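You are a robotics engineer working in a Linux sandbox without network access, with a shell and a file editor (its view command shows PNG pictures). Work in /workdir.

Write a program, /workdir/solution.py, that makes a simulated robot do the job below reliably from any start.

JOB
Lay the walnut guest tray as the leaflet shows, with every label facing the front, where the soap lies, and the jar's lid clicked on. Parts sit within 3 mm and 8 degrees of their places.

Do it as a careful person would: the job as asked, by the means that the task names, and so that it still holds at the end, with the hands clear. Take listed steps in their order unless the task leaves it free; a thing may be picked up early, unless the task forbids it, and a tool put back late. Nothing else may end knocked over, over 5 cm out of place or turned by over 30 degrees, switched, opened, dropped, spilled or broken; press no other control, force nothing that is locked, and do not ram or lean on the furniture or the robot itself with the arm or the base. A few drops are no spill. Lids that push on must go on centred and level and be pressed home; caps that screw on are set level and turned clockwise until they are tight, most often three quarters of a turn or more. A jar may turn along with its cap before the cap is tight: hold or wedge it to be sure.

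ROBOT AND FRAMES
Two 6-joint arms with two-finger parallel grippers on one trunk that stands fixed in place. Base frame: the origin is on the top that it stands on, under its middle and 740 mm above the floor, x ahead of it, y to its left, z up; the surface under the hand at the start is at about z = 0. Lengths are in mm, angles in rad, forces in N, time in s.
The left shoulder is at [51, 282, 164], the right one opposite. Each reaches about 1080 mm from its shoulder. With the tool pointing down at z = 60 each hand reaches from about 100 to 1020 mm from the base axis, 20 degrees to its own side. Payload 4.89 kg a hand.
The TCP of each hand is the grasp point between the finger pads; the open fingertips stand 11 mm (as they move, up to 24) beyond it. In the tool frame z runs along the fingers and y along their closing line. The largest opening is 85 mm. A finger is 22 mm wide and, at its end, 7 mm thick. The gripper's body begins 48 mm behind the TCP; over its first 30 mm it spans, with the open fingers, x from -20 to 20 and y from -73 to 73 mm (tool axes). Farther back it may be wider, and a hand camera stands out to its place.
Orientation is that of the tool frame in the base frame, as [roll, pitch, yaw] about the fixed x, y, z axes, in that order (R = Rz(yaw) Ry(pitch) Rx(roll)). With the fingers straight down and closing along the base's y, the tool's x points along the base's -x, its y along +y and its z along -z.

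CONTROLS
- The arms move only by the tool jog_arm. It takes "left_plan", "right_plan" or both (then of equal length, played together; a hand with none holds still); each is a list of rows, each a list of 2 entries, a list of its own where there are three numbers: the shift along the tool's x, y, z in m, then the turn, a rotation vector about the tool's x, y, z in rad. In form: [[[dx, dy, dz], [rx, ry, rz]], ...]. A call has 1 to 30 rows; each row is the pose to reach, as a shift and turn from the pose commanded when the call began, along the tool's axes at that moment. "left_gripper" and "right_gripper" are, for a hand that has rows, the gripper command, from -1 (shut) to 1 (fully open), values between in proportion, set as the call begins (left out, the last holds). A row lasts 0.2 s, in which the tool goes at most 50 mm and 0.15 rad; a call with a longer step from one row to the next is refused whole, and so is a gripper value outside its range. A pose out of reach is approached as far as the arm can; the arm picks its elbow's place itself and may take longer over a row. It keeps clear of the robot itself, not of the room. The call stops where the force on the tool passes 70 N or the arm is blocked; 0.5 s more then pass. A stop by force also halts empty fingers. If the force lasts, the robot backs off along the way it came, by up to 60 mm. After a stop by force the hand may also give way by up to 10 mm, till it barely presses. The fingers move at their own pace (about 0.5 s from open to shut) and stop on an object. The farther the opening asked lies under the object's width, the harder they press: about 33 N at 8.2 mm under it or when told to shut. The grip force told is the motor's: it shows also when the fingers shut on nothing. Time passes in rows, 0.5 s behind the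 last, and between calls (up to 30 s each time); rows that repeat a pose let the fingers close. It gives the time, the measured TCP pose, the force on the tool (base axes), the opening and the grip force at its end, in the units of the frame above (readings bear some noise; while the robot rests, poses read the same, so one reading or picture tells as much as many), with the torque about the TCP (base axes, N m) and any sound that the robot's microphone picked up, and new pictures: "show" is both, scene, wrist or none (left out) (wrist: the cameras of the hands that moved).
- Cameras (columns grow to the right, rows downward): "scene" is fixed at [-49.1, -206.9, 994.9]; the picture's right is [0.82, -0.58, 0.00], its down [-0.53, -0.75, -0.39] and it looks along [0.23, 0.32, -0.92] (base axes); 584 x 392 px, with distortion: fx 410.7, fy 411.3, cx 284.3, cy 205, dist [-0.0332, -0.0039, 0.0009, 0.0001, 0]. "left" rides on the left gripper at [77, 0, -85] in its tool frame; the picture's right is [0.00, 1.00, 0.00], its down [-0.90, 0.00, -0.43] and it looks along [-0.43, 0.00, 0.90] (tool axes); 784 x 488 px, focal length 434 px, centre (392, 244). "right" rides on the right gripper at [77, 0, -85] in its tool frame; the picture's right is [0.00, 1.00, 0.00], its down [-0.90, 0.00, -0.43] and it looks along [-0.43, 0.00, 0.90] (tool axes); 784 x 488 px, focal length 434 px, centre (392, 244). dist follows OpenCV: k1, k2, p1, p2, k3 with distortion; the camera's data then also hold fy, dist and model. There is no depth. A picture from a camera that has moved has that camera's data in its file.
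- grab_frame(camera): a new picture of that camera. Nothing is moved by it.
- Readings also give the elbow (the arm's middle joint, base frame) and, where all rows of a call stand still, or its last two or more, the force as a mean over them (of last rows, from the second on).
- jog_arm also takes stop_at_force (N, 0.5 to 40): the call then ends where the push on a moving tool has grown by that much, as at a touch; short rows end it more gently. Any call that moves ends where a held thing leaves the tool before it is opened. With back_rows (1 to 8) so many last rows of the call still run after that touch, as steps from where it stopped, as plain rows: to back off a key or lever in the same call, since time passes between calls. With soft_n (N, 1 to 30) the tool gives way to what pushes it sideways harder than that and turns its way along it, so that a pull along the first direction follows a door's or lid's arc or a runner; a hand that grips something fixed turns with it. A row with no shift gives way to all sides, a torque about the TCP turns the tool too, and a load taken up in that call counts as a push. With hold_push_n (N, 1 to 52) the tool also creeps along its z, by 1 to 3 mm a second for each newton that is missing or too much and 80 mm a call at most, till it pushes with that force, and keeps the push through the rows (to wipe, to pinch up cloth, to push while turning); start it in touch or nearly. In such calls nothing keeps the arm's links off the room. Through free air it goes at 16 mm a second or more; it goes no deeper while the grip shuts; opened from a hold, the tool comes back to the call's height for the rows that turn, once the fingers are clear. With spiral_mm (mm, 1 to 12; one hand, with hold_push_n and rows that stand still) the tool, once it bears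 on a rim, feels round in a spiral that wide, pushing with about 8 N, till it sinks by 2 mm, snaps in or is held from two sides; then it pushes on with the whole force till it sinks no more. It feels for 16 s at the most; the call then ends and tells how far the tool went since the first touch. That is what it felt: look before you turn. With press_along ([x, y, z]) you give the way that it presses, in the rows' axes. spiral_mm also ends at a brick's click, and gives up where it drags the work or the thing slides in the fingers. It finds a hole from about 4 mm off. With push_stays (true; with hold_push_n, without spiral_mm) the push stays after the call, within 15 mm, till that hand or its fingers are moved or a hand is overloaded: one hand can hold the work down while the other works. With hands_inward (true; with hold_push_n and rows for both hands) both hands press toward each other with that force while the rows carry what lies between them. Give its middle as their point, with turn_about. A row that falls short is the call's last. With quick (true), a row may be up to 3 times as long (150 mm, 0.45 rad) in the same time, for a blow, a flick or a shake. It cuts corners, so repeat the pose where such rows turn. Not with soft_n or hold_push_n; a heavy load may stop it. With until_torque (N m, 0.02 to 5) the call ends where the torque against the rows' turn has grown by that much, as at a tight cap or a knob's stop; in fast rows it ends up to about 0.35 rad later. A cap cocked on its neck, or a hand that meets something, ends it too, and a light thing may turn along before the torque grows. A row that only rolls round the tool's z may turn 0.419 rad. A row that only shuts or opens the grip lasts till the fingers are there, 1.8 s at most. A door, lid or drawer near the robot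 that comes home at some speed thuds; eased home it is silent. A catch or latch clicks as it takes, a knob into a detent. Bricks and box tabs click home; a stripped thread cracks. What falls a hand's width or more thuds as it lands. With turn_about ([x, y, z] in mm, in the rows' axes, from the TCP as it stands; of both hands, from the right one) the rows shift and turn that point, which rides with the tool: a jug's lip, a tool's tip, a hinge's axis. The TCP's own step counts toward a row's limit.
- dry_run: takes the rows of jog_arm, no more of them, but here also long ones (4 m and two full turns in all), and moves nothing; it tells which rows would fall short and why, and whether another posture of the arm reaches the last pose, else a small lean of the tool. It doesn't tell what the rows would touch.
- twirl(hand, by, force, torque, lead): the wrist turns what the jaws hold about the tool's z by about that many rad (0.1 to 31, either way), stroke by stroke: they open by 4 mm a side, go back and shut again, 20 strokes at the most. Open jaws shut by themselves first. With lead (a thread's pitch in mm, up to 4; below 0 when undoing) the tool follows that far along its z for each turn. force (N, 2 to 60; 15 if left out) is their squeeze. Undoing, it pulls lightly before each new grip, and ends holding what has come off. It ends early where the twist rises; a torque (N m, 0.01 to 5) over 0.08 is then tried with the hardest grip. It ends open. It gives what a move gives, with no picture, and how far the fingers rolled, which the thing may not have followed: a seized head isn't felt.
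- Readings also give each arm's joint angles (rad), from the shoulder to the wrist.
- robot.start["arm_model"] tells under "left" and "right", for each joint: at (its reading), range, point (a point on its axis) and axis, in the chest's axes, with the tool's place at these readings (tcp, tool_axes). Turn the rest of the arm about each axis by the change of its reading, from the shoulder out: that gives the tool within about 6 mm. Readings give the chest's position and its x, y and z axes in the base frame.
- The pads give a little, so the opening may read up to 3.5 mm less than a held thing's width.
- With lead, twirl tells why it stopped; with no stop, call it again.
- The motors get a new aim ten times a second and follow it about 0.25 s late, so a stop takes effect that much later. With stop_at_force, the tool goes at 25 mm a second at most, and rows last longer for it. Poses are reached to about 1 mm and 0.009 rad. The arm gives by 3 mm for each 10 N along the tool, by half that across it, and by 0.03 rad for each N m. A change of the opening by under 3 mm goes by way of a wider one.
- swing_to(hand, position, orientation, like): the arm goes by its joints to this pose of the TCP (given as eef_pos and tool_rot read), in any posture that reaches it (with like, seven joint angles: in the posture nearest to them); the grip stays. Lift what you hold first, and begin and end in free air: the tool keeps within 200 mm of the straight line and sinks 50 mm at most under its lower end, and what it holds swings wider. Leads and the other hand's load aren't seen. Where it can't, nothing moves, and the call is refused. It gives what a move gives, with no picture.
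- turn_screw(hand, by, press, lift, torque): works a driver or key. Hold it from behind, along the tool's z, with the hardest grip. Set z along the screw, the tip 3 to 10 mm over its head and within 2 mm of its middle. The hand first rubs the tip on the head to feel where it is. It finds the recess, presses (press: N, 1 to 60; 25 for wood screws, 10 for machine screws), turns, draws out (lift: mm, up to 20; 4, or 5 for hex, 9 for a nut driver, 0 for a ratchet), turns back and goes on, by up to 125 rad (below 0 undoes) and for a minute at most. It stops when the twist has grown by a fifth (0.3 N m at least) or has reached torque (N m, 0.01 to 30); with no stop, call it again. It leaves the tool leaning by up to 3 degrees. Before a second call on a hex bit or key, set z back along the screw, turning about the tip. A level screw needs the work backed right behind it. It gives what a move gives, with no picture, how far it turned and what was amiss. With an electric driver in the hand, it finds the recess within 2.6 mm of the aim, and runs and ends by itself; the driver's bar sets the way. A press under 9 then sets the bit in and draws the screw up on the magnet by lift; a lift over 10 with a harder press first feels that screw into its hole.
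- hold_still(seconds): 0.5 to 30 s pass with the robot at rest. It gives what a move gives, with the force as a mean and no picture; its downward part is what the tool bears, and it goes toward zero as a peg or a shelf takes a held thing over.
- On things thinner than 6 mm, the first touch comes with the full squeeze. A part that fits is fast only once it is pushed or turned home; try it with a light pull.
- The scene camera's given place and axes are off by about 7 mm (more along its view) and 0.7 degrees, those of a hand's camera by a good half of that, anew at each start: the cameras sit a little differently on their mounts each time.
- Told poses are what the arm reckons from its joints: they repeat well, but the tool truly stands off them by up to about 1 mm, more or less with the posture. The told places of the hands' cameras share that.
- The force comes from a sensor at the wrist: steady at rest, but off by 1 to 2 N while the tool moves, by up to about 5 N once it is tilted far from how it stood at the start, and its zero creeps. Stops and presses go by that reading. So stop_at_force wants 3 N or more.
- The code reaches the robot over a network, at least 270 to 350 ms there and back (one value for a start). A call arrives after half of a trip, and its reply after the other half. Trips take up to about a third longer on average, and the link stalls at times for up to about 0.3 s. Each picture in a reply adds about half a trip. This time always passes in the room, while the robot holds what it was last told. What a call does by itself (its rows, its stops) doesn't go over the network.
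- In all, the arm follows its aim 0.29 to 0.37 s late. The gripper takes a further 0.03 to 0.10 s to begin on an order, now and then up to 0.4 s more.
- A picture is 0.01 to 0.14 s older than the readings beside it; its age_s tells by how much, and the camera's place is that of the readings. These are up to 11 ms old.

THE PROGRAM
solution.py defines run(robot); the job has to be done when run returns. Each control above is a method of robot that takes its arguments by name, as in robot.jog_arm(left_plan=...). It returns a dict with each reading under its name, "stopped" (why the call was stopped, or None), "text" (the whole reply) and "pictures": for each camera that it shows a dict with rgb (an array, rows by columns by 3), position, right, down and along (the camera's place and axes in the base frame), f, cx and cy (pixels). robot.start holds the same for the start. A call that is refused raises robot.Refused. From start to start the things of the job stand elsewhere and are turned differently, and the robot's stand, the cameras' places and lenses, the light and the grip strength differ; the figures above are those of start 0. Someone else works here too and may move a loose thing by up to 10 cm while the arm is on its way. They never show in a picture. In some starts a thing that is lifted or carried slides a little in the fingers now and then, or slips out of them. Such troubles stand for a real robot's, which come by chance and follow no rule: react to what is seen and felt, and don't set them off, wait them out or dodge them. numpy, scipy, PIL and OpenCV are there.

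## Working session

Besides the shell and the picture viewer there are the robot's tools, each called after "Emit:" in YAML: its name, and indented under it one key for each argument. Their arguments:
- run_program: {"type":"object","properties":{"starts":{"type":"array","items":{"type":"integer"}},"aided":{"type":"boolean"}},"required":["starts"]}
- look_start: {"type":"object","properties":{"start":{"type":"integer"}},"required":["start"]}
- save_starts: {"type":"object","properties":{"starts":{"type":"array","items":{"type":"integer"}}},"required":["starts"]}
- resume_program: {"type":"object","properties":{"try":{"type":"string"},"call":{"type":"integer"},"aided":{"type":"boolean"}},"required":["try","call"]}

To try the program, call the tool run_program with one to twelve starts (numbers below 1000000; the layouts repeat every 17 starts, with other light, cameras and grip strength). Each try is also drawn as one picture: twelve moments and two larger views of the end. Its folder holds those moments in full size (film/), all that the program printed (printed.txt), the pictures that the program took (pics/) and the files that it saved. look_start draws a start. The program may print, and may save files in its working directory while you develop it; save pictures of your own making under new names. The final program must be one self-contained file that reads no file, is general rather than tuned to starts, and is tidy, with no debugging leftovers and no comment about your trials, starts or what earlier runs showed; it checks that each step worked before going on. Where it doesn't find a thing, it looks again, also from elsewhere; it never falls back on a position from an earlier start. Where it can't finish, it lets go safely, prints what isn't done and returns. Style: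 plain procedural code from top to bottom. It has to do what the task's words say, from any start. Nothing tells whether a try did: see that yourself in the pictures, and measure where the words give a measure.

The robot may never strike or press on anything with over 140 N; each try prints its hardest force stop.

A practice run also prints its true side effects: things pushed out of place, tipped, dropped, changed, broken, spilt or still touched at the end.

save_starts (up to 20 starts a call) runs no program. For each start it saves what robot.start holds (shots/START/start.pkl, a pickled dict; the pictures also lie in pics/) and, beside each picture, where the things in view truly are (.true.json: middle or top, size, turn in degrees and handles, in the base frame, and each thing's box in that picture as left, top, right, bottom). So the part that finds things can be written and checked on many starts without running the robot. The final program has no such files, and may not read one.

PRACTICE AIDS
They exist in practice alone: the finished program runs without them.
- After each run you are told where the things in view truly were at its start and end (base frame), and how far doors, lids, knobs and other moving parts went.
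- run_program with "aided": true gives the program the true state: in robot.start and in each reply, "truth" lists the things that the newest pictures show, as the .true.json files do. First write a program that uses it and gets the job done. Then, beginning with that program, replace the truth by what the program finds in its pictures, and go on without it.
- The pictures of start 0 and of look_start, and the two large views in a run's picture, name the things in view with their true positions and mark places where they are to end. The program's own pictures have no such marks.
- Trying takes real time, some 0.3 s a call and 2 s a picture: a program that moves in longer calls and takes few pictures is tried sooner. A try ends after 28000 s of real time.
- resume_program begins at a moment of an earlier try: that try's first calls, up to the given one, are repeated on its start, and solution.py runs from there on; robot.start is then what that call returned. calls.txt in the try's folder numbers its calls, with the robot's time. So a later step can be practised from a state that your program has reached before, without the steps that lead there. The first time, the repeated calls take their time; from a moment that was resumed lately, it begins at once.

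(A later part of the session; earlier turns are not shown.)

Emit:
run_program:
  starts: [0,12]
  aided: true

```text
start 0: the program ran to its end; ended at 213 s after 72 calls; force stops 0; side effects: none; picture: runs/015_start0/film.png
truly, at the start (base frame, mm): walnut guest tray middle [152.0, -145.0, 11.0], turned -83.0 degrees; body lotion bottle middle [300.0, 330.0, 41.0], turned 166.0 degrees; mouth rinse bottle middle [315.0, -14.0, 41.0], turned -77.0 degrees; dental kit carton middle [-41.0, 235.0, 45.0], turned -16.0 degrees; shower cap carton middle [285.0, 152.0, 31.0], turned -109.0 degrees; wrapped face soap middle [124.0, 285.0, 19.0], turned -90.0 degrees; cotton pad jar middle [126.0, 180.0, 27.0], turned -90.0 degrees; bamboo jar lid middle [127.0, 74.0, 13.0], turned 79.0 degrees; guest tray leaflet middle [481.0, 19.0, 133.0], turned -92.0 degrees; white supply tray middle [160.0, 190.0, 7.0], turned -90.0 degrees
truly, at the end (base frame, mm): walnut guest tray middle [152.0, -145.0, 11.0], turned -83.0 degrees; body lotion bottle middle [300.0, 330.0, 41.0], turned 166.0 degrees; mouth rinse bottle middle [315.0, -14.0, 41.0], turned -77.0 degrees; dental kit carton middle [-41.0, 235.0, 45.0], turned -16.0 degrees; shower cap carton middle [285.0, 152.0, 31.0], turned -109.0 degrees; wrapped face soap middle [124.0, 285.0, 19.0], turned -90.0 degrees; cotton pad jar middle [126.0, 180.0, 27.0], turned -90.0 degrees; bamboo jar lid middle [127.0, 74.0, 13.0], turned 79.0 degrees; guest tray leaflet middle [481.0, 19.0, 133.0], turned -92.0 degrees
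stopping: the right arm stopped on its way: None
Not done: the lotion is not in its place; the rinse is not in its place; the dental kit is not in its place; the shower cap is not in its place; the soap is not in its place; the jar is not in its place; the lid is not in its place; the lid is not clicked on

start 12: the program ran to its end; ended at 204 s after 59 calls; force stops 0; side effects: none; picture: runs/015_start12/film.png
truly, at the start (base frame, mm): walnut guest tray middle [168.0, 119.0, 11.0], turned 84.0 degrees; body lotion bottle middle [90.0, -117.0, 45.0], turned 2.0 degrees; mouth rinse bottle middle [43.0, 164.0, 41.0], turned -16.0 degrees; dental kit carton middle [334.0, -273.0, 45.0], turned -83.0 degrees; shower cap carton middle [-3.0, -211.0, 31.0], turned 0.0 degrees; wrapped face soap middle [176.0, -285.0, 19.0], turned 90.0 degrees; cotton pad jar middle [155.0, -177.0, 27.0], turned 87.0 degrees; bamboo jar lid middle [174.0, -90.0, 13.0], turned 90.0 degrees
truly, at the end (base frame, mm): walnut guest tray middle [168.0, 119.0, 11.0], turned 84.0 degrees; body lotion bottle middle [90.0, -117.0, 45.0], turned 2.0 degrees; mouth rinse bottle middle [43.0, 164.0, 41.0], turned -16.0 degrees; dental kit carton middle [334.0, -273.0, 45.0], turned -83.0 degrees; shower cap carton middle [-3.0, -211.0, 31.0], turned 0.0 degrees; wrapped face soap middle [176.0, -285.0, 19.0], turned 90.0 degrees; cotton pad jar middle [155.0, -177.0, 27.0], turned 87.0 degrees; bamboo jar lid middle [174.0, -90.0, 13.0], turned 90.0 degrees
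stopping: the left arm stopped on its way: None
Not done: the lotion is not in its place; the rinse is not in its place; the dental kit is not in its place; the shower cap is not in its place; the soap is not in its place; the jar is not in its place; the lid is not in its place; the lid is not clicked on
```

```bash
cd /workdir; wc -l src/*.py dev/watch.py; for d in runs/015_*; do echo == $d; ls $d | head -20; cut -c1-200 $d/log.txt | head -40; done
```

```text
  284 src/a_model.py
  219 src/b_motion.py
  143 src/c_camera.py
  182 src/d_see.py
  269 src/e_find.py
  167 src/f_search.py
  129 src/g_plan.py
  282 src/h_handle.py
   65 dev/watch.py
 1740 total
== runs/015_start0
calls.txt
film
film.png
log.txt
pics
printed.txt
solution.py
views.pkl
      view 0  s ['survey'] letrsurideshlo +leaflet[482.  20.   0.] +tray[ 152. -143.    0.] +supply[162. 194.  -0.] +rinse[322.  -8.   0.] +dental kit[-39. 240.   0.] +shower cap[288. 154.   0.] +loti
      view 1  s ['survey'] letrsuridesh
      view 2  l ['survey'] letrsurishsoloja +soap[123. 284.   4.] +jar[124. 180.   4.]
      view 3  r ['survey'] trri
      view 4  r ['survey'] trri
      view 5  r ['survey'] tr
      view 6  l ['survey'] shsoloja
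      view 7  r ['survey'] trde
      view 8  l ['survey'] trsushsoloja
      view 9  r ['survey'] deso
      view 10  l ['survey'] de
      view 11  r ['survey'] trsurish
      view 12  r ['survey'] trsudeshsoloja
      view 13  r ['survey'] trri
      view 14  r ['survey'] so
      view 15  l ['survey'] susolo
      view 16  l ['survey'] risoloja
  ! 72 213.2 ['right hand out of reach, approached as far as the arm can: row 3 (row 3: joint 3 at its end (1 is at the shoulder); short by 25.0 mm and 0.035 rad)']
PRINT stopping: the right arm stopped on its way: None
 recover ->  | call 72 clock 213.2 cpu 0
PRINT Not done: the lotion is not in its place; the rinse is not in its place; the dental kit is not in its place; the shower cap is not in its place; the soap is not in its place; the jar is not in i
== runs/015_start12
calls.txt
film
film.png
log.txt
pics
printed.txt
solution.py
views.pkl
      view 0  s ['survey'] trsuridesh +tray[173. 132.   0.] +supply[ 143. -177.   -0.] +rinse[ 51. 177.   0.] +dental kit[ 337. -261.    0.] +shower cap[   4. -195.    0.]
      view 1  s ['survey'] trsuridesh
      view 2  r ['survey'] trsurideja +jar[ 153. -178.    4.]
      view 3  r ['survey'] trsurishsoja +soap[ 179. -281.    4.]
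      view 4  r ['survey'] sudeshsoja
      view 5  l ['survey'] 
      view 6  r ['survey'] sudeshsoja
      view 7  l ['survey'] trri
      view 8  l ['survey'] trsuri
      view 9  l ['survey'] trsurisolo +lotion[  84. -124.    4.]
      view 10  l ['survey'] trsurideshsoloja
      view 11  l ['survey'] ridesh
      view 12  l ['survey'] sushsoloja
      view 13  r ['survey'] rishlo
      view 14  r ['survey'] rishlo
  ! 59 203.8 ["left hand out of reach, approached as far as the arm can: row 9 (row 9: the arm would meet the robot's body; short by 37.0 mm and 0.07 rad)"]
PRINT stopping: the left arm stopped on its way: None
 recover ->  | call 59 clock 203.8 cpu 0
PRINT Not done: the lotion is not in its place; the rinse is not in its place; the dental kit is not in its place; the shower cap is not in its place; the soap is not in its place; the jar is not in i
```

```bash
cd /workdir; cat src/a_model.py src/b_motion.py
```

```text
"""Lay the walnut guest tray as its leaflet shows.

Lengths are in mm, angles in rad unless named otherwise, and poses are 4 x 4 matrices.  A part's
frame has its origin under the middle of its foot, z up and the label facing -y.  The guest tray's
frame has its front, where the soap lies, at -y.  `cell` is a dict of all that is known so far.
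"""
import itertools
import re

import cv2
import numpy as np
from scipy.spatial.transform import Rotation

# ---------------------------------------------------------------------------------- the things

TRAY_TOP, POCKET_FLOOR = 21.0, 6.0
SUPPLY_TOP, SUPPLY_FLOOR = 14.0, 4.0
JAR_HEIGHT, JAR_MOUTH = 46.0, 19.2
LID_PLUG = 7.0

# A block is (half x, half y, bottom, top, corner radius) and a label (half width, bottom, top).  A part's
# pocket (half x, half y, corner radius) lies at its place in the tray; grips are heights of the fingertips.
BOTTLE = dict(blocks=[(15, 15, 0, 66, 3.0), (10.5, 10.5, 66, 82, 10.5)], label=(11.3, 22.5, 58),
              pocket=(15.6, 15.6, 0), grips=(36, 46))
PARTS = {
    "lotion": dict(BOTTLE, place=(-98.5, 31)),
    "rinse": dict(BOTTLE, place=(-45.5, 31)),
    "dental kit": dict(blocks=[(22, 12, 0, 90, 0)], label=(18.4, 52, 87), pocket=(22.6, 12.6, 0), grips=(48, 62),
                       place=(20, 31)),
    "shower cap": dict(blocks=[(22, 12, 0, 62, 0)], label=(18.4, 24, 59), pocket=(22.6, 12.6, 0), grips=(26, 38),
                       place=(90, 31)),
    "soap": dict(blocks=[(29, 18, 0, 30, 0)], label=(25.4, 1, 27), pocket=(29.6, 18.6, 0), grips=(7, 18),
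                 place=(55, -31)),
    "jar": dict(blocks=[(22.5, 22.5, 0, JAR_HEIGHT, 22.5)], pocket=(23.1, 23.1, 23.1), grips=(8, 19, 28), place=(-71, -28)),
    "lid": dict(blocks=[(22.5, 22.5, LID_PLUG, 17, 22.5), (18.5, 18.5, 0, LID_PLUG, 18.5)], grips=(3,)),
}
THINGS = ("leaflet", "tray", "supply", "rinse", "dental kit", "shower cap", "soap", "lid", "lotion", "jar")
TRAY_BLOCK = (128, 61, 0, TRAY_TOP, 0)
SUPPLY_HALF = (150, 80)
LEAFLET_HALF, LEAFLET_LENGTH, LEAFLET_TOP = 210, 302, 265

# ---------------------------------------------------------------------------------- the robot

HANDS = ("left", "right")
MIRROR = {"left": np.array([1, -1, 1, 1.0]), "right": np.ones(4)}
SHOULDER = np.array([60, -420, 164.0])
UPPER_ARM, FOREARM, SIDEWAYS, WRIST, TOOL = 425, 392, 134, 100, 242
JOINT_LOW = np.array([-2.85, -1.55, 0.15, -1.05, 0.35, -2.98])
JOINT_HIGH = np.array([2.85, 1.85, 2.75, 4.65, 2.79, 2.98])
JOINT_SWEEP = np.array([550, 550, 450, 280, 280, 100.0])
UPRIGHT = np.array([0.0, -0.3, 0.9, 0.6, np.pi / 2, 0.0])
LEANING_BACK = np.array([0.0, -0.6, 0.9, 0.3, np.pi / 2, 0.0])
FULL_OPENING = 85.0
FAR = 40.0
BETWEEN_ARMS = 34.0
HOUSING = 88.0
ROOM_PADDING = np.array([28, 38, 25, 25, 12, 8, 8, 0, 0.0])


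class Trouble(Exception):
    """A step did not work."""


def pose(place=(0, 0, 0), yaw=0.0, pitch=0.0, roll=0.0):
    """Poses from places and angles about z, y and x; the arguments broadcast."""
    place = np.asarray(place, float)
    angles = np.stack(np.broadcast_arrays(roll, pitch, yaw, place[..., 0])[:3], -1)
    out = np.zeros(angles.shape[:-1] + (4, 4))
    out[..., :3, :3] = Rotation.from_euler("xyz", angles.reshape(-1, 3)).as_matrix().reshape(out[..., :3, :3].shape)
    out[..., :3, 3] = place
    out[..., 3, 3] = 1
    return out


def nudge(change):
    """The pose of a shift followed by a rotation vector."""
    out = pose(change[:3])
    out[:3, :3] = Rotation.from_rotvec(change[3:]).as_matrix()
    return out


def change_of(frame):
    """The shift and rotation vector of a pose."""
    return np.r_[frame[:3, 3], Rotation.from_matrix(frame[:3, :3]).as_rotvec()]


def inverse(frame):
    return np.linalg.inv(frame)


def apply(frame, points):
    return np.asarray(points, float) @ np.swapaxes(frame[..., :3, :3], -1, -2) + (
        frame[..., None, :3, 3] if frame.ndim > 2 else frame[:3, 3])


def raised(frame, height):
    return pose((0, 0, height)) @ frame


def yaw_of(frame):
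    return np.arctan2(frame[1, 0], frame[0, 0])


def unit(vectors):
    return vectors / np.maximum(np.linalg.norm(vectors, axis=-1, keepdims=True), 1e-9)


DOWN = pose(pitch=np.pi)
LEAFLET_FACE = pose((0, -21, 134.5), roll=np.pi / 3)


def links(hand, joints):
    """The tool's poses and the arm's capsules (start, end, radius) for rows of joint angles."""
    q = np.atleast_2d(joints).T
    turret = pose(SHOULDER, yaw=q[0])
    upper = turret @ pose((0, 138, 0), pitch=q[1])
    fore = upper @ pose((0, -131, UPPER_ARM), pitch=q[2])
    wrist = fore @ pose((0, 127, FOREARM), pitch=-q[3])
    tool = wrist @ pose((WRIST, 0, 0), roll=np.pi / 2 - q[4]) @ pose((0, 0, -TOOL), yaw=-q[5]) @ DOWN
    mirror = MIRROR[hand]
    capsules = [(apply(link, [a])[:, 0] * mirror[:3], apply(link, [b])[:, 0] * mirror[:3], radius)
                for link, a, b, radius in (
                    (upper, (0, -100, 0), (0, 20, 0), 60), (upper, (0, 0, 0), (0, 0, 400), 50),
                    (fore, (0, 0, 0), (0, 150, 0), 60), (fore, (0, 0, 10), (0, 0, 390), 40),
                    (wrist, (0, -147, 0), (0, 0, 0), 42), (wrist, (-18, 0, 0), (100, 0, 0), 42),
                    (tool, (0, 0, -262), (0, 0, -135), 41))]
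    return tool * mirror * mirror[:, None], capsules


def solve(hand, tools):
    """Joint angles for tool poses, and which of these are within the arm's range."""
    mirror = MIRROR[hand]
    tools = np.reshape(tools, (-1, 4, 4)) * mirror * mirror[:, None]
    wrist = tools[:, :3, 3] - TOOL * tools[:, :3, 2] - SHOULDER
    radius = np.maximum(np.hypot(wrist[:, 0], wrist[:, 1]), SIDEWAYS)
    turret = np.arctan2(wrist[:, 1], wrist[:, 0]) - np.arcsin(SIDEWAYS / radius)
    rest = pose(yaw=-turret) @ tools @ DOWN
    pitch, roll = np.arctan2(rest[:, 0, 2], rest[:, 2, 2]), -np.arcsin(np.clip(rest[:, 1, 2], -1, 1))
    spin = inverse(pose(pitch=pitch, roll=roll)) @ rest
    out = np.sqrt(radius ** 2 - SIDEWAYS ** 2) - WRIST * np.cos(pitch)
    up = wrist[:, 2] + WRIST * np.sin(pitch)
    elbow = np.arccos(np.clip((out ** 2 + up ** 2 - UPPER_ARM ** 2 - FOREARM ** 2) / (2 * UPPER_ARM * FOREARM), -1, 1))
    lean = np.arctan2(out, up) - np.arctan2(FOREARM * np.sin(elbow), UPPER_ARM + FOREARM * np.cos(elbow))
    joints = np.stack([turret, lean, elbow, lean + elbow - pitch, np.pi / 2 - roll,
                       -np.arctan2(spin[:, 1, 0], spin[:, 0, 0])], 1)
    return joints, (radius > SIDEWAYS + 25) & (joints > JOINT_LOW).all(1) & (joints < JOINT_HIGH).all(1)


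def tip_reach(opening):
    """How far the fingertips stand beyond the TCP."""
    return np.sqrt(57.15 ** 2 - (opening / 2 - 5) ** 2) - 32.1


def hand_balls(opening):
    """The gripper with its camera as balls (x, y, z, radius) in the tool frame."""
    side, tip = opening / 2, tip_reach(opening)
    crank = np.radians(39 - 46 * opening / FULL_OPENING)
    outer = np.linspace((side + 25, tip - 46), (30.6 + 33 * np.cos(crank), -83.5 + 33 * np.sin(crank)), 4)
    inner = np.linspace((side + 8, tip - 42), (12.7, -77), 4)
    finger = [(x, side + 3.5, tip - 3, 3.5) for x in (-8, 0, 8)]
    finger += [(x, side + 6.5, tip - back, 6.5) for x in (-5, 5) for back in (11, 20, 29)]
    finger += [(x, y, z, 9) for x in (-8, 8) for y, z in outer]
    finger += [(x, y, z, 7) for x in (-13, 0, 13) for y, z in inner]
    finger += [(0, 12, -68, 20), (0, 24, -84, 20), (-43, 8, -98, 17), (-43, 8, -113, 17)]
    ring = [(27 * np.cos(a), 27 * np.sin(a), -114, 12) for a in np.arange(8) * np.pi / 4]
    return np.vstack([finger, np.multiply(finger, (1, -1, 1, 1)), ring, [(82, 0, -100, 20), (53, 0, -115, 10)]])


# ---------------------------------------------------------------------------------- the room

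def solid(frame, block, swell=0.0):
    """A box with round upright edges, as (pose of its middle, half sizes, corner radius, swell)."""
    half_x, half_y, bottom, top, corner = block
    return frame @ pose((0, 0, (bottom + top) / 2)), np.array([half_x, half_y, (top - bottom) / 2]), corner, swell


def rod(start, end, radius):
    along = np.subtract(end, start)
    frame = pose(start, np.arctan2(along[1], along[0]), np.arctan2(np.hypot(along[0], along[1]), along[2]))
    return solid(frame, (0, 0, 0, np.linalg.norm(along), 0), radius)


MAST = [solid(pose(), (50, 50, 0, 45, 50)), solid(pose(), (43, 43, 45, 86, 43)),
        solid(pose((-10, 0, 0)), (86, 26, 85, 107, 6)), solid(pose((-79, 0, 0)), (35, 35, 85, 120, 35)),
        rod((0, 0, 107), (-150, 0, 770), 17), solid(pose((-150, 0, 0)), (70, 90, 740, 900, 0))]
PEDESTALS = {hand: [solid(pose(SHOULDER * MIRROR[hand][:3] * (1, 1, 0)), block)
                    for block in ((76, 76, 0, 60, 76), (63, 63, 60, 235, 63))] for hand in HANDS}
ENVELOPE = [solid(pose((x, y, 0)), (half_x, half_y, 0, 2000, 0)) for x, y, half_x, half_y in (
    (740, 0, 100, 900), (-430, 0, 100, 900), (0, 845, 900, 100), (0, -845, 900, 100))]


def solids_of(name, frame):
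    if name in PARTS:
        return [solid(frame, block) for block in PARTS[name]["blocks"]]
    if name == "tray":
        return [solid(frame, TRAY_BLOCK)]
    if name == "leaflet":
        return [solid(frame @ LEAFLET_FACE, (LEAFLET_HALF, LEAFLET_LENGTH / 2, -10, 0, 0), 6),
                solid(frame @ pose((0, 60, 0)), (LEAFLET_HALF, 40, 0, 200, 0)),
                solid(frame @ pose((0, 75, 0)), (LEAFLET_HALF, 25, 0, LEAFLET_TOP, 0))]
    x, y = SUPPLY_HALF
    return [solid(frame, (x, y, 0, SUPPLY_FLOOR, 10))] + [
        solid(frame @ pose((side * a, side * b, 0)), (c, d, 0, SUPPLY_TOP, 0))
        for side in (-1, 1) for a, b, c, d in ((x - 2.5, 0, 2.5, y), (0, y - 2.5, x, 2.5))]


def arm_solids(hand, joints):
    tool, capsules = links(hand, joints)
    return [rod(a[0], b[0], radius) for a, b, radius in capsules] + [
        solid(tool[0], (20, 75, -104, 24, 0)), solid(tool[0] @ pose((22, 0, 0)), (80, 20, -125, -82, 0))]


def other_hand(hand):
    return HANDS[hand == "left"]


def things(cell, without=()):
    """The solids of all that stands on the counter, swollen where a pose is in doubt."""
    return [(*shape[:3], shape[3] + max(cell["doubts"][name] - 2, 0))
            for name, frame in cell["poses"].items() if name not in without for shape in solids_of(name, frame)]


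def distance(points, solids, beyond=FAR):
    """The signed distance of points from the nearest solid, told no farther than `beyond`."""
    flat = points.reshape(-1, 3)
    out = np.full(len(flat), float(beyond))
    for frame, half, corner, swell in solids:
        span = np.abs(frame[:3, :3]) @ half + swell + beyond
        near = np.flatnonzero(np.abs(flat[:, 2] - frame[2, 3]) < span[2])
        near = near[(np.abs(flat[near, :2] - frame[:2, 3]) < span[:2]).all(1)]
        x, y, z = (np.abs((flat[near] - frame[:3, 3]) @ frame[:3, :3]) - half + (corner, corner, 0)).T
        side = np.hypot(np.maximum(x, 0), np.maximum(y, 0)) + np.minimum(np.maximum(x, y), 0) - corner
        gap = np.hypot(np.maximum(side, 0), np.maximum(z, 0)) + np.minimum(np.maximum(side, z), 0) - swell
        out[near] = np.minimum(out[near], gap)
    return out.reshape(points.shape[:-1])


def hull_points(name):
    """Points on a part's upright edges and sides."""
    points = []
    for half_x, half_y, bottom, top, corner in PARTS[name]["blocks"]:
        ring = ([(corner * np.cos(a), corner * np.sin(a)) for a in np.arange(8) * np.pi / 4] if corner == half_x else
                list(itertools.product((-half_x, 0, half_x), (-half_y, 0, half_y))))
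        points += [(x, y, z) for x, y in ring for z in np.linspace(bottom, top, 2 + int((top - bottom) / 25))]
    return np.array(points)


def arm_balls(hand, joints, opening, load=None):
    """An arm with its hand and load as balls: centres for each posture, radii and link numbers."""
    tool, capsules = links(hand, joints)
    centres = [np.linspace(a, b, 2 + int(np.linalg.norm(b[0] - a[0]) / radius * 1.5), axis=1) for a, b, radius in capsules]
    radii = [np.full(chain.shape[1], radius) for chain, (_, _, radius) in zip(centres, capsules)]
    balls, load = hand_balls(opening), np.zeros((0, 3)) if load is None else load
    centres += [apply(tool, balls[:, :3]), apply(tool, load)]
    radii += [balls[:, 3], np.zeros(len(load))]
    return np.hstack(centres), np.hstack(radii), np.repeat(np.arange(9), [len(sizes) for sizes in radii])


def gap_between_arms(hand, balls, other_joints):
    centres, radii, _ = balls
    return (distance(centres, arm_solids(other_hand(hand), other_joints), 130) - radii).min(1) - BETWEEN_ARMS


def clearance(hand, joints, opening, room, load=None, floor=0.0, other_joints=None):
    """For each posture, the least gap to the room, the robot itself and, if it is given, the other arm."""
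    balls = centres, radii, link = arm_balls(hand, joints, opening, load)
    over_counter = (link > 1) | (np.cumsum(link == 1) > 2)
    gaps = [np.full((len(centres), 1), FAR)]
    for solids, chosen, padding in (
            (room, over_counter, ROOM_PADDING[link]), (MAST, link >= 0, 5 * (link < 7)),
            (PEDESTALS[hand], link > 1, 5 * (link < 7)), (PEDESTALS[other_hand(hand)], link > 1, BETWEEN_ARMS)):
        sizes = (radii + padding)[chosen]
        gaps.append(distance(centres[:, chosen], solids, FAR + sizes.max()) - sizes)
    gaps.append((centres[..., 2] - radii)[:, link > 6] - floor)
    capsules = links(hand, joints)[1]
    for index, first in ((0, 4), (1, 4), (3, 6)):
        a, b, radius = capsules[index]
        offset, axis = centres[:, link >= first] - a[:, None], (b - a)[:, None]
        along = np.clip((offset * axis).sum(-1) / (axis * axis).sum(-1), 0, 1)
        sizes = np.where(link == 8, ROOM_PADDING[max(index, 1)], radii)[link >= first]
        gaps.append(np.linalg.norm(offset - along[..., None] * axis, axis=-1) - sizes - radius - 6)
    if other_joints is not None:
        gaps.append(gap_between_arms(hand, balls, other_joints)[:, None])
    return np.hstack(gaps).min(1)


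# ---------------------------------------------------------------------------------- moving

ROW_SHIFT, ROW_TURN, CALL_ROWS = 42.0, 0.135, 22
TRAVEL_GAP = 10.0
OVER_THINGS = 100.0
HOVER = OVER_THINGS + 16


def tool_now(cell, hand):
    roll, pitch, yaw = cell["reading"][hand + "_tool_rot"]
    return pose(cell["reading"][hand + "_eef_pos"], yaw, pitch, roll)


def joints_now(cell, hand):
    return solve(hand, tool_now(cell, hand))[0][0]


def opening_now(cell, hand):
    return float(np.clip(cell["reading"][hand + "_gripper_width"], 0, FULL_OPENING))


def load_now(cell, hand):
    """Points of what the hand holds, in the tool frame."""
    if cell["held"][hand] is None:
        return None
    name, in_hand = cell["held"][hand]
    return apply(in_hand, hull_points(name))


def held_width(cell, hand):
    name, in_hand = cell["held"][hand]
    return 2 * PARTS[name]["blocks"][0][int(abs(in_hand[1, 1]) > 0.7)]


def jog(cell, hand, tools, opening=None, **options):
    """One call that takes the tool through these poses and checks that its load stayed; gives the reply."""
    origin = inverse(tool_now(cell, hand))
    changes = [change_of(origin @ tool) for tool in tools]
    options[hand + "_plan"] = [[(change[:3] / 1000).tolist(), change[3:].tolist()] for change in changes]
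    if opening is not None:
        options[hand + "_gripper"] = float(np.clip(2 * opening / FULL_OPENING - 1, -1, 1))
    reply = cell["reading"] = cell["robot"].jog_arm(**options)
    cell["heard"] += re.findall(r"heard: (.*)", reply["text"])
    if cell["held"][hand] and (opening_now(cell, hand) < held_width(cell, hand) - 5 or "left the tool" in (reply["stopped"] or "")):
        name, in_hand = cell["held"][hand]
        cell["held"][hand] = None
        lose(cell, name, tool_now(cell, hand) @ in_hand)
        raise Trouble("the %s slipped out of the fingers" % name)
    return reply


def line(start, goal, step=ROW_SHIFT):
    """Poses along a straight line, without the first."""
    change = change_of(inverse(start) @ goal)
    rows = int(max(np.linalg.norm(change[:3]) / step, np.linalg.norm(change[3:]) / ROW_TURN)) + 1
    return [start @ nudge(change * k / rows) for k in range(1, rows + 1)]


def slide(cell, hand, goal, step=25.0, **options):
    """Go straight to a pose; gives the reason for a stop, if there was one."""
    for _ in range(10):
        tools = line(tool_now(cell, hand), goal, step)
        stopped = jog(cell, hand, tools[:CALL_ROWS], **options)["stopped"]
        if stopped or len(tools) <= CALL_ROWS:
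            break
    return stopped


def settle(cell, hand, goal, within=0.3):
    """Correct the small errors that are left after a move."""
    for _ in range(4):
        error = change_of(inverse(tool_now(cell, hand)) @ goal)
        if np.linalg.norm(error[:3]) < within and np.linalg.norm(error[3:]) < within / 80:
            return
        jog(cell, hand, line(tool_now(cell, hand), goal, 10.0) + [goal])


def set_opening(cell, hand, opening, rows=4):
    jog(cell, hand, [tool_now(cell, hand)] * rows, opening)


def between(start, goal, step=12.0):
    """Joint angles from one posture to another, close enough together for a collision check."""
    return np.linspace(start, goal, 2 + int(np.linalg.norm((goal - start) * JOINT_SWEEP) / step))


def length_of(path):
    return np.linalg.norm(np.diff(path, axis=0) * JOINT_SWEEP, axis=1).sum()


def route(hand, start, goal, swing, gaps):
    """Postures that lead from start to goal, or None; `gaps` gives the clearance of postures."""
    end_gaps = gaps(np.array([start, goal]))

    def free(a, b):
        joints = between(a, b)
        need = np.full(len(joints), TRAVEL_GAP)
        for end, gap in zip((start, goal), end_gaps):
            need = np.minimum(need, gap - 0.5 + 0.015 * np.linalg.norm((joints - end) * JOINT_SWEEP, axis=1))
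        return (gaps(joints[::5]) > need[::5]).all() and (gaps(joints) > need).all()

    if free(start, goal):
        return [start, goal]
    random = np.random.default_rng(0)
    ends = links(hand, [start, goal])[0]
    exits = [(0, 0, height) for height in (30, 70, 140, 220)] + list(random.uniform((-150, -150, 0), (150, 150, 200), (20, 3)))
    lifted, reachable = solve(hand, pose(exits)[:, None] @ ends)
    count = 900
    mix = random.uniform(0, 1, (count, 1))
    spread = random.uniform(0.05, 1, (count, 1)) * random.normal(size=(count, 6)) * (0.6, 0.35, 0.35, 0, 0, 1.3)
    drawn = start + mix * (goal - start) + spread
    drawn[:, 3] += spread[:, 1] + spread[:, 2]
    drawn = np.vstack([lifted[reachable], drawn[((drawn > JOINT_LOW) & (drawn < JOINT_HIGH)).all(1)]])
    drawn[:, 0] = np.clip(drawn[:, 0], *swing)
    drawn = drawn[gaps(drawn) > TRAVEL_GAP]
    drawn = sorted(drawn, key=lambda via: length_of([start, via, goal]))
    trees = ([[start]], [[goal]])
    for via in drawn[:40] + drawn[40::3]:
        joined = []
        for tree in trees:
            nearest = sorted(tree, key=lambda branch: length_of([branch[-1], via]))[:2]
            branch = next((branch for branch in nearest if free(branch[-1], via)), None)
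            if branch is not None:
                tree.append(branch + [via])
                joined.append(branch)
        if len(joined) == 2:
            path = joined[0] + [via] + joined[1][::-1]
            short = [0]
            while short[-1] < len(path) - 1:
                short.append(next(k for k in range(len(path) - 1, short[-1], -1)
                                  if k == short[-1] + 1 or free(path[short[-1]], path[k])))
            return [path[k] for k in short]
    return None


def rows_along(hand, path, pace):
    """Tool poses for the rows of a path, with a gentle start and end."""
    tools = links(hand, np.vstack([between(a, b, 3.0) for a, b in zip(path, path[1:])]))[0]
    steps = inverse(tools[:-1]) @ tools[1:]
    effort = np.maximum(np.linalg.norm(steps[:, :3, 3], axis=1) / (ROW_SHIFT * pace),
                        Rotation.from_matrix(steps[:, :3, :3]).magnitude() / ROW_TURN)
    spent = np.r_[0, np.cumsum(effort)]
    shares = np.r_[0.4, np.ones(int(spent[-1] / 0.93) + 1), 0.4]
    marks = np.cumsum(shares) / shares.sum() * spent[-1]
    return tools[np.minimum(np.searchsorted(spent, marks), len(tools) - 1)]


def swing_range(cell, hand):
    """The turret angles within which the low shoulder housing sweeps over nothing tall or unseen."""
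    turns = joints_now(cell, hand)[0] + np.arange(-300, 301) * 0.02
    housing = apply(pose(SHOULDER, yaw=turns), [(0, 110, 0), (0, 145, 0)]) * MIRROR[hand][:3]
    gap = distance(housing, things(cell), 2 * HOUSING).min(1) - HOUSING
    barred = gap < min(5.0, gap[300] - 0.2)
    near = np.linalg.norm(housing[:, 1, None, :2] - cell["unseen"][:, :2], axis=-1) < 55
    barred |= (near & ~near[300]).any(1)
    barred[[0, -1]] = True
    stops = np.flatnonzero(barred)
    return turns[stops[stops < 300].max() + 1] - 1e-3, turns[stops[stops > 300].min() - 1] + 1e-3


def postures(hand, tools, swing):
    """Joint angles for tool poses, and which of these the arm can swing to."""
    joints, reachable = solve(hand, tools)
    return joints, reachable & (joints[:, 0] > swing[0]) & (joints[:, 0] < swing[1])


def go(cell, hand, goal, opening=None):
    """Take an arm to a posture above the things, if there is a way that keeps clear of all that is known."""
    room, other_joints = ENVELOPE + things(cell), joints_now(cell, other_hand(hand))
    width, load = max(opening or 0, opening_now(cell, hand)), load_now(cell, hand)
    path = route(hand, joints_now(cell, hand), goal, swing_range(cell, hand),
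                 lambda joints: clearance(hand, joints, width, room, load, cell["floor"], other_joints))
    if path is None:
        return False
    tools = rows_along(hand, path, 0.7 if cell["held"][hand] else 1.0)
    for part in np.array_split(tools, -(-len(tools) // CALL_ROWS)):
        reply = jog(cell, hand, part, opening)
        if reply["stopped"] or np.linalg.norm(tool_now(cell, hand)[:3, 3] - part[-1][:3, 3]) > 12:
            raise Trouble("the %s arm stopped on its way: %s" % (hand, reply["stopped"]))
    return True


def stand_by(cell, hand, goals, opening):
    """The postures in which the other arm leaves room for these postures, with that room, the best first."""
    other = other_hand(hand)
    now = joints_now(cell, other)
    turns = np.unique(np.clip(np.r_[now[0], np.arange(-2.4, 2.0, 0.4)], *swing_range(cell, other)))
    options = np.array([(turn, *posture[1:]) for turn in turns for posture in (UPRIGHT, LEANING_BACK)])
    options = options[clearance(other, options, FULL_OPENING, ENVELOPE) > 3]
    balls, rated = arm_balls(hand, goals, opening), []
    for option in sorted(options, key=lambda option: length_of([now, option])):
        rated.append((min(gap_between_arms(hand, balls, option).min(), 30), option))
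        if rated[-1][0] == 30:
            break
    return sorted((entry for entry in rated if entry[0] > 4), key=lambda entry: -entry[0])


def travel(cell, hand, tools, opening=None):
    """Take the tool to the first of these poses, with the other arm out of the way of them all, if that can be done."""
    goals, reachable = postures(hand, tools, swing_range(cell, hand))
    if not reachable.all():
        return False
    other = other_hand(hand)
    for _, aside in stand_by(cell, hand, goals, opening or opening_now(cell, hand))[:2]:
        if np.abs(aside - joints_now(cell, other)).max() < 0.05 or go(cell, other, aside):
            if go(cell, hand, goals[0], opening):
                return True
    return False


def rise(cell, hand):
    """Lift a hand straight up until it and its load are above the things."""
    tool = tool_now(cell, hand)
    centres, radii, link = arm_balls(hand, joints_now(cell, hand), opening_now(cell, hand), load_now(cell, hand))
    height = HOVER - (centres[0, :, 2] - radii)[link > 6].min()
    if height > 4 and slide(cell, hand, raised(tool, height)):
        raise Trouble("the %s hand was stopped as it rose" % hand)
```

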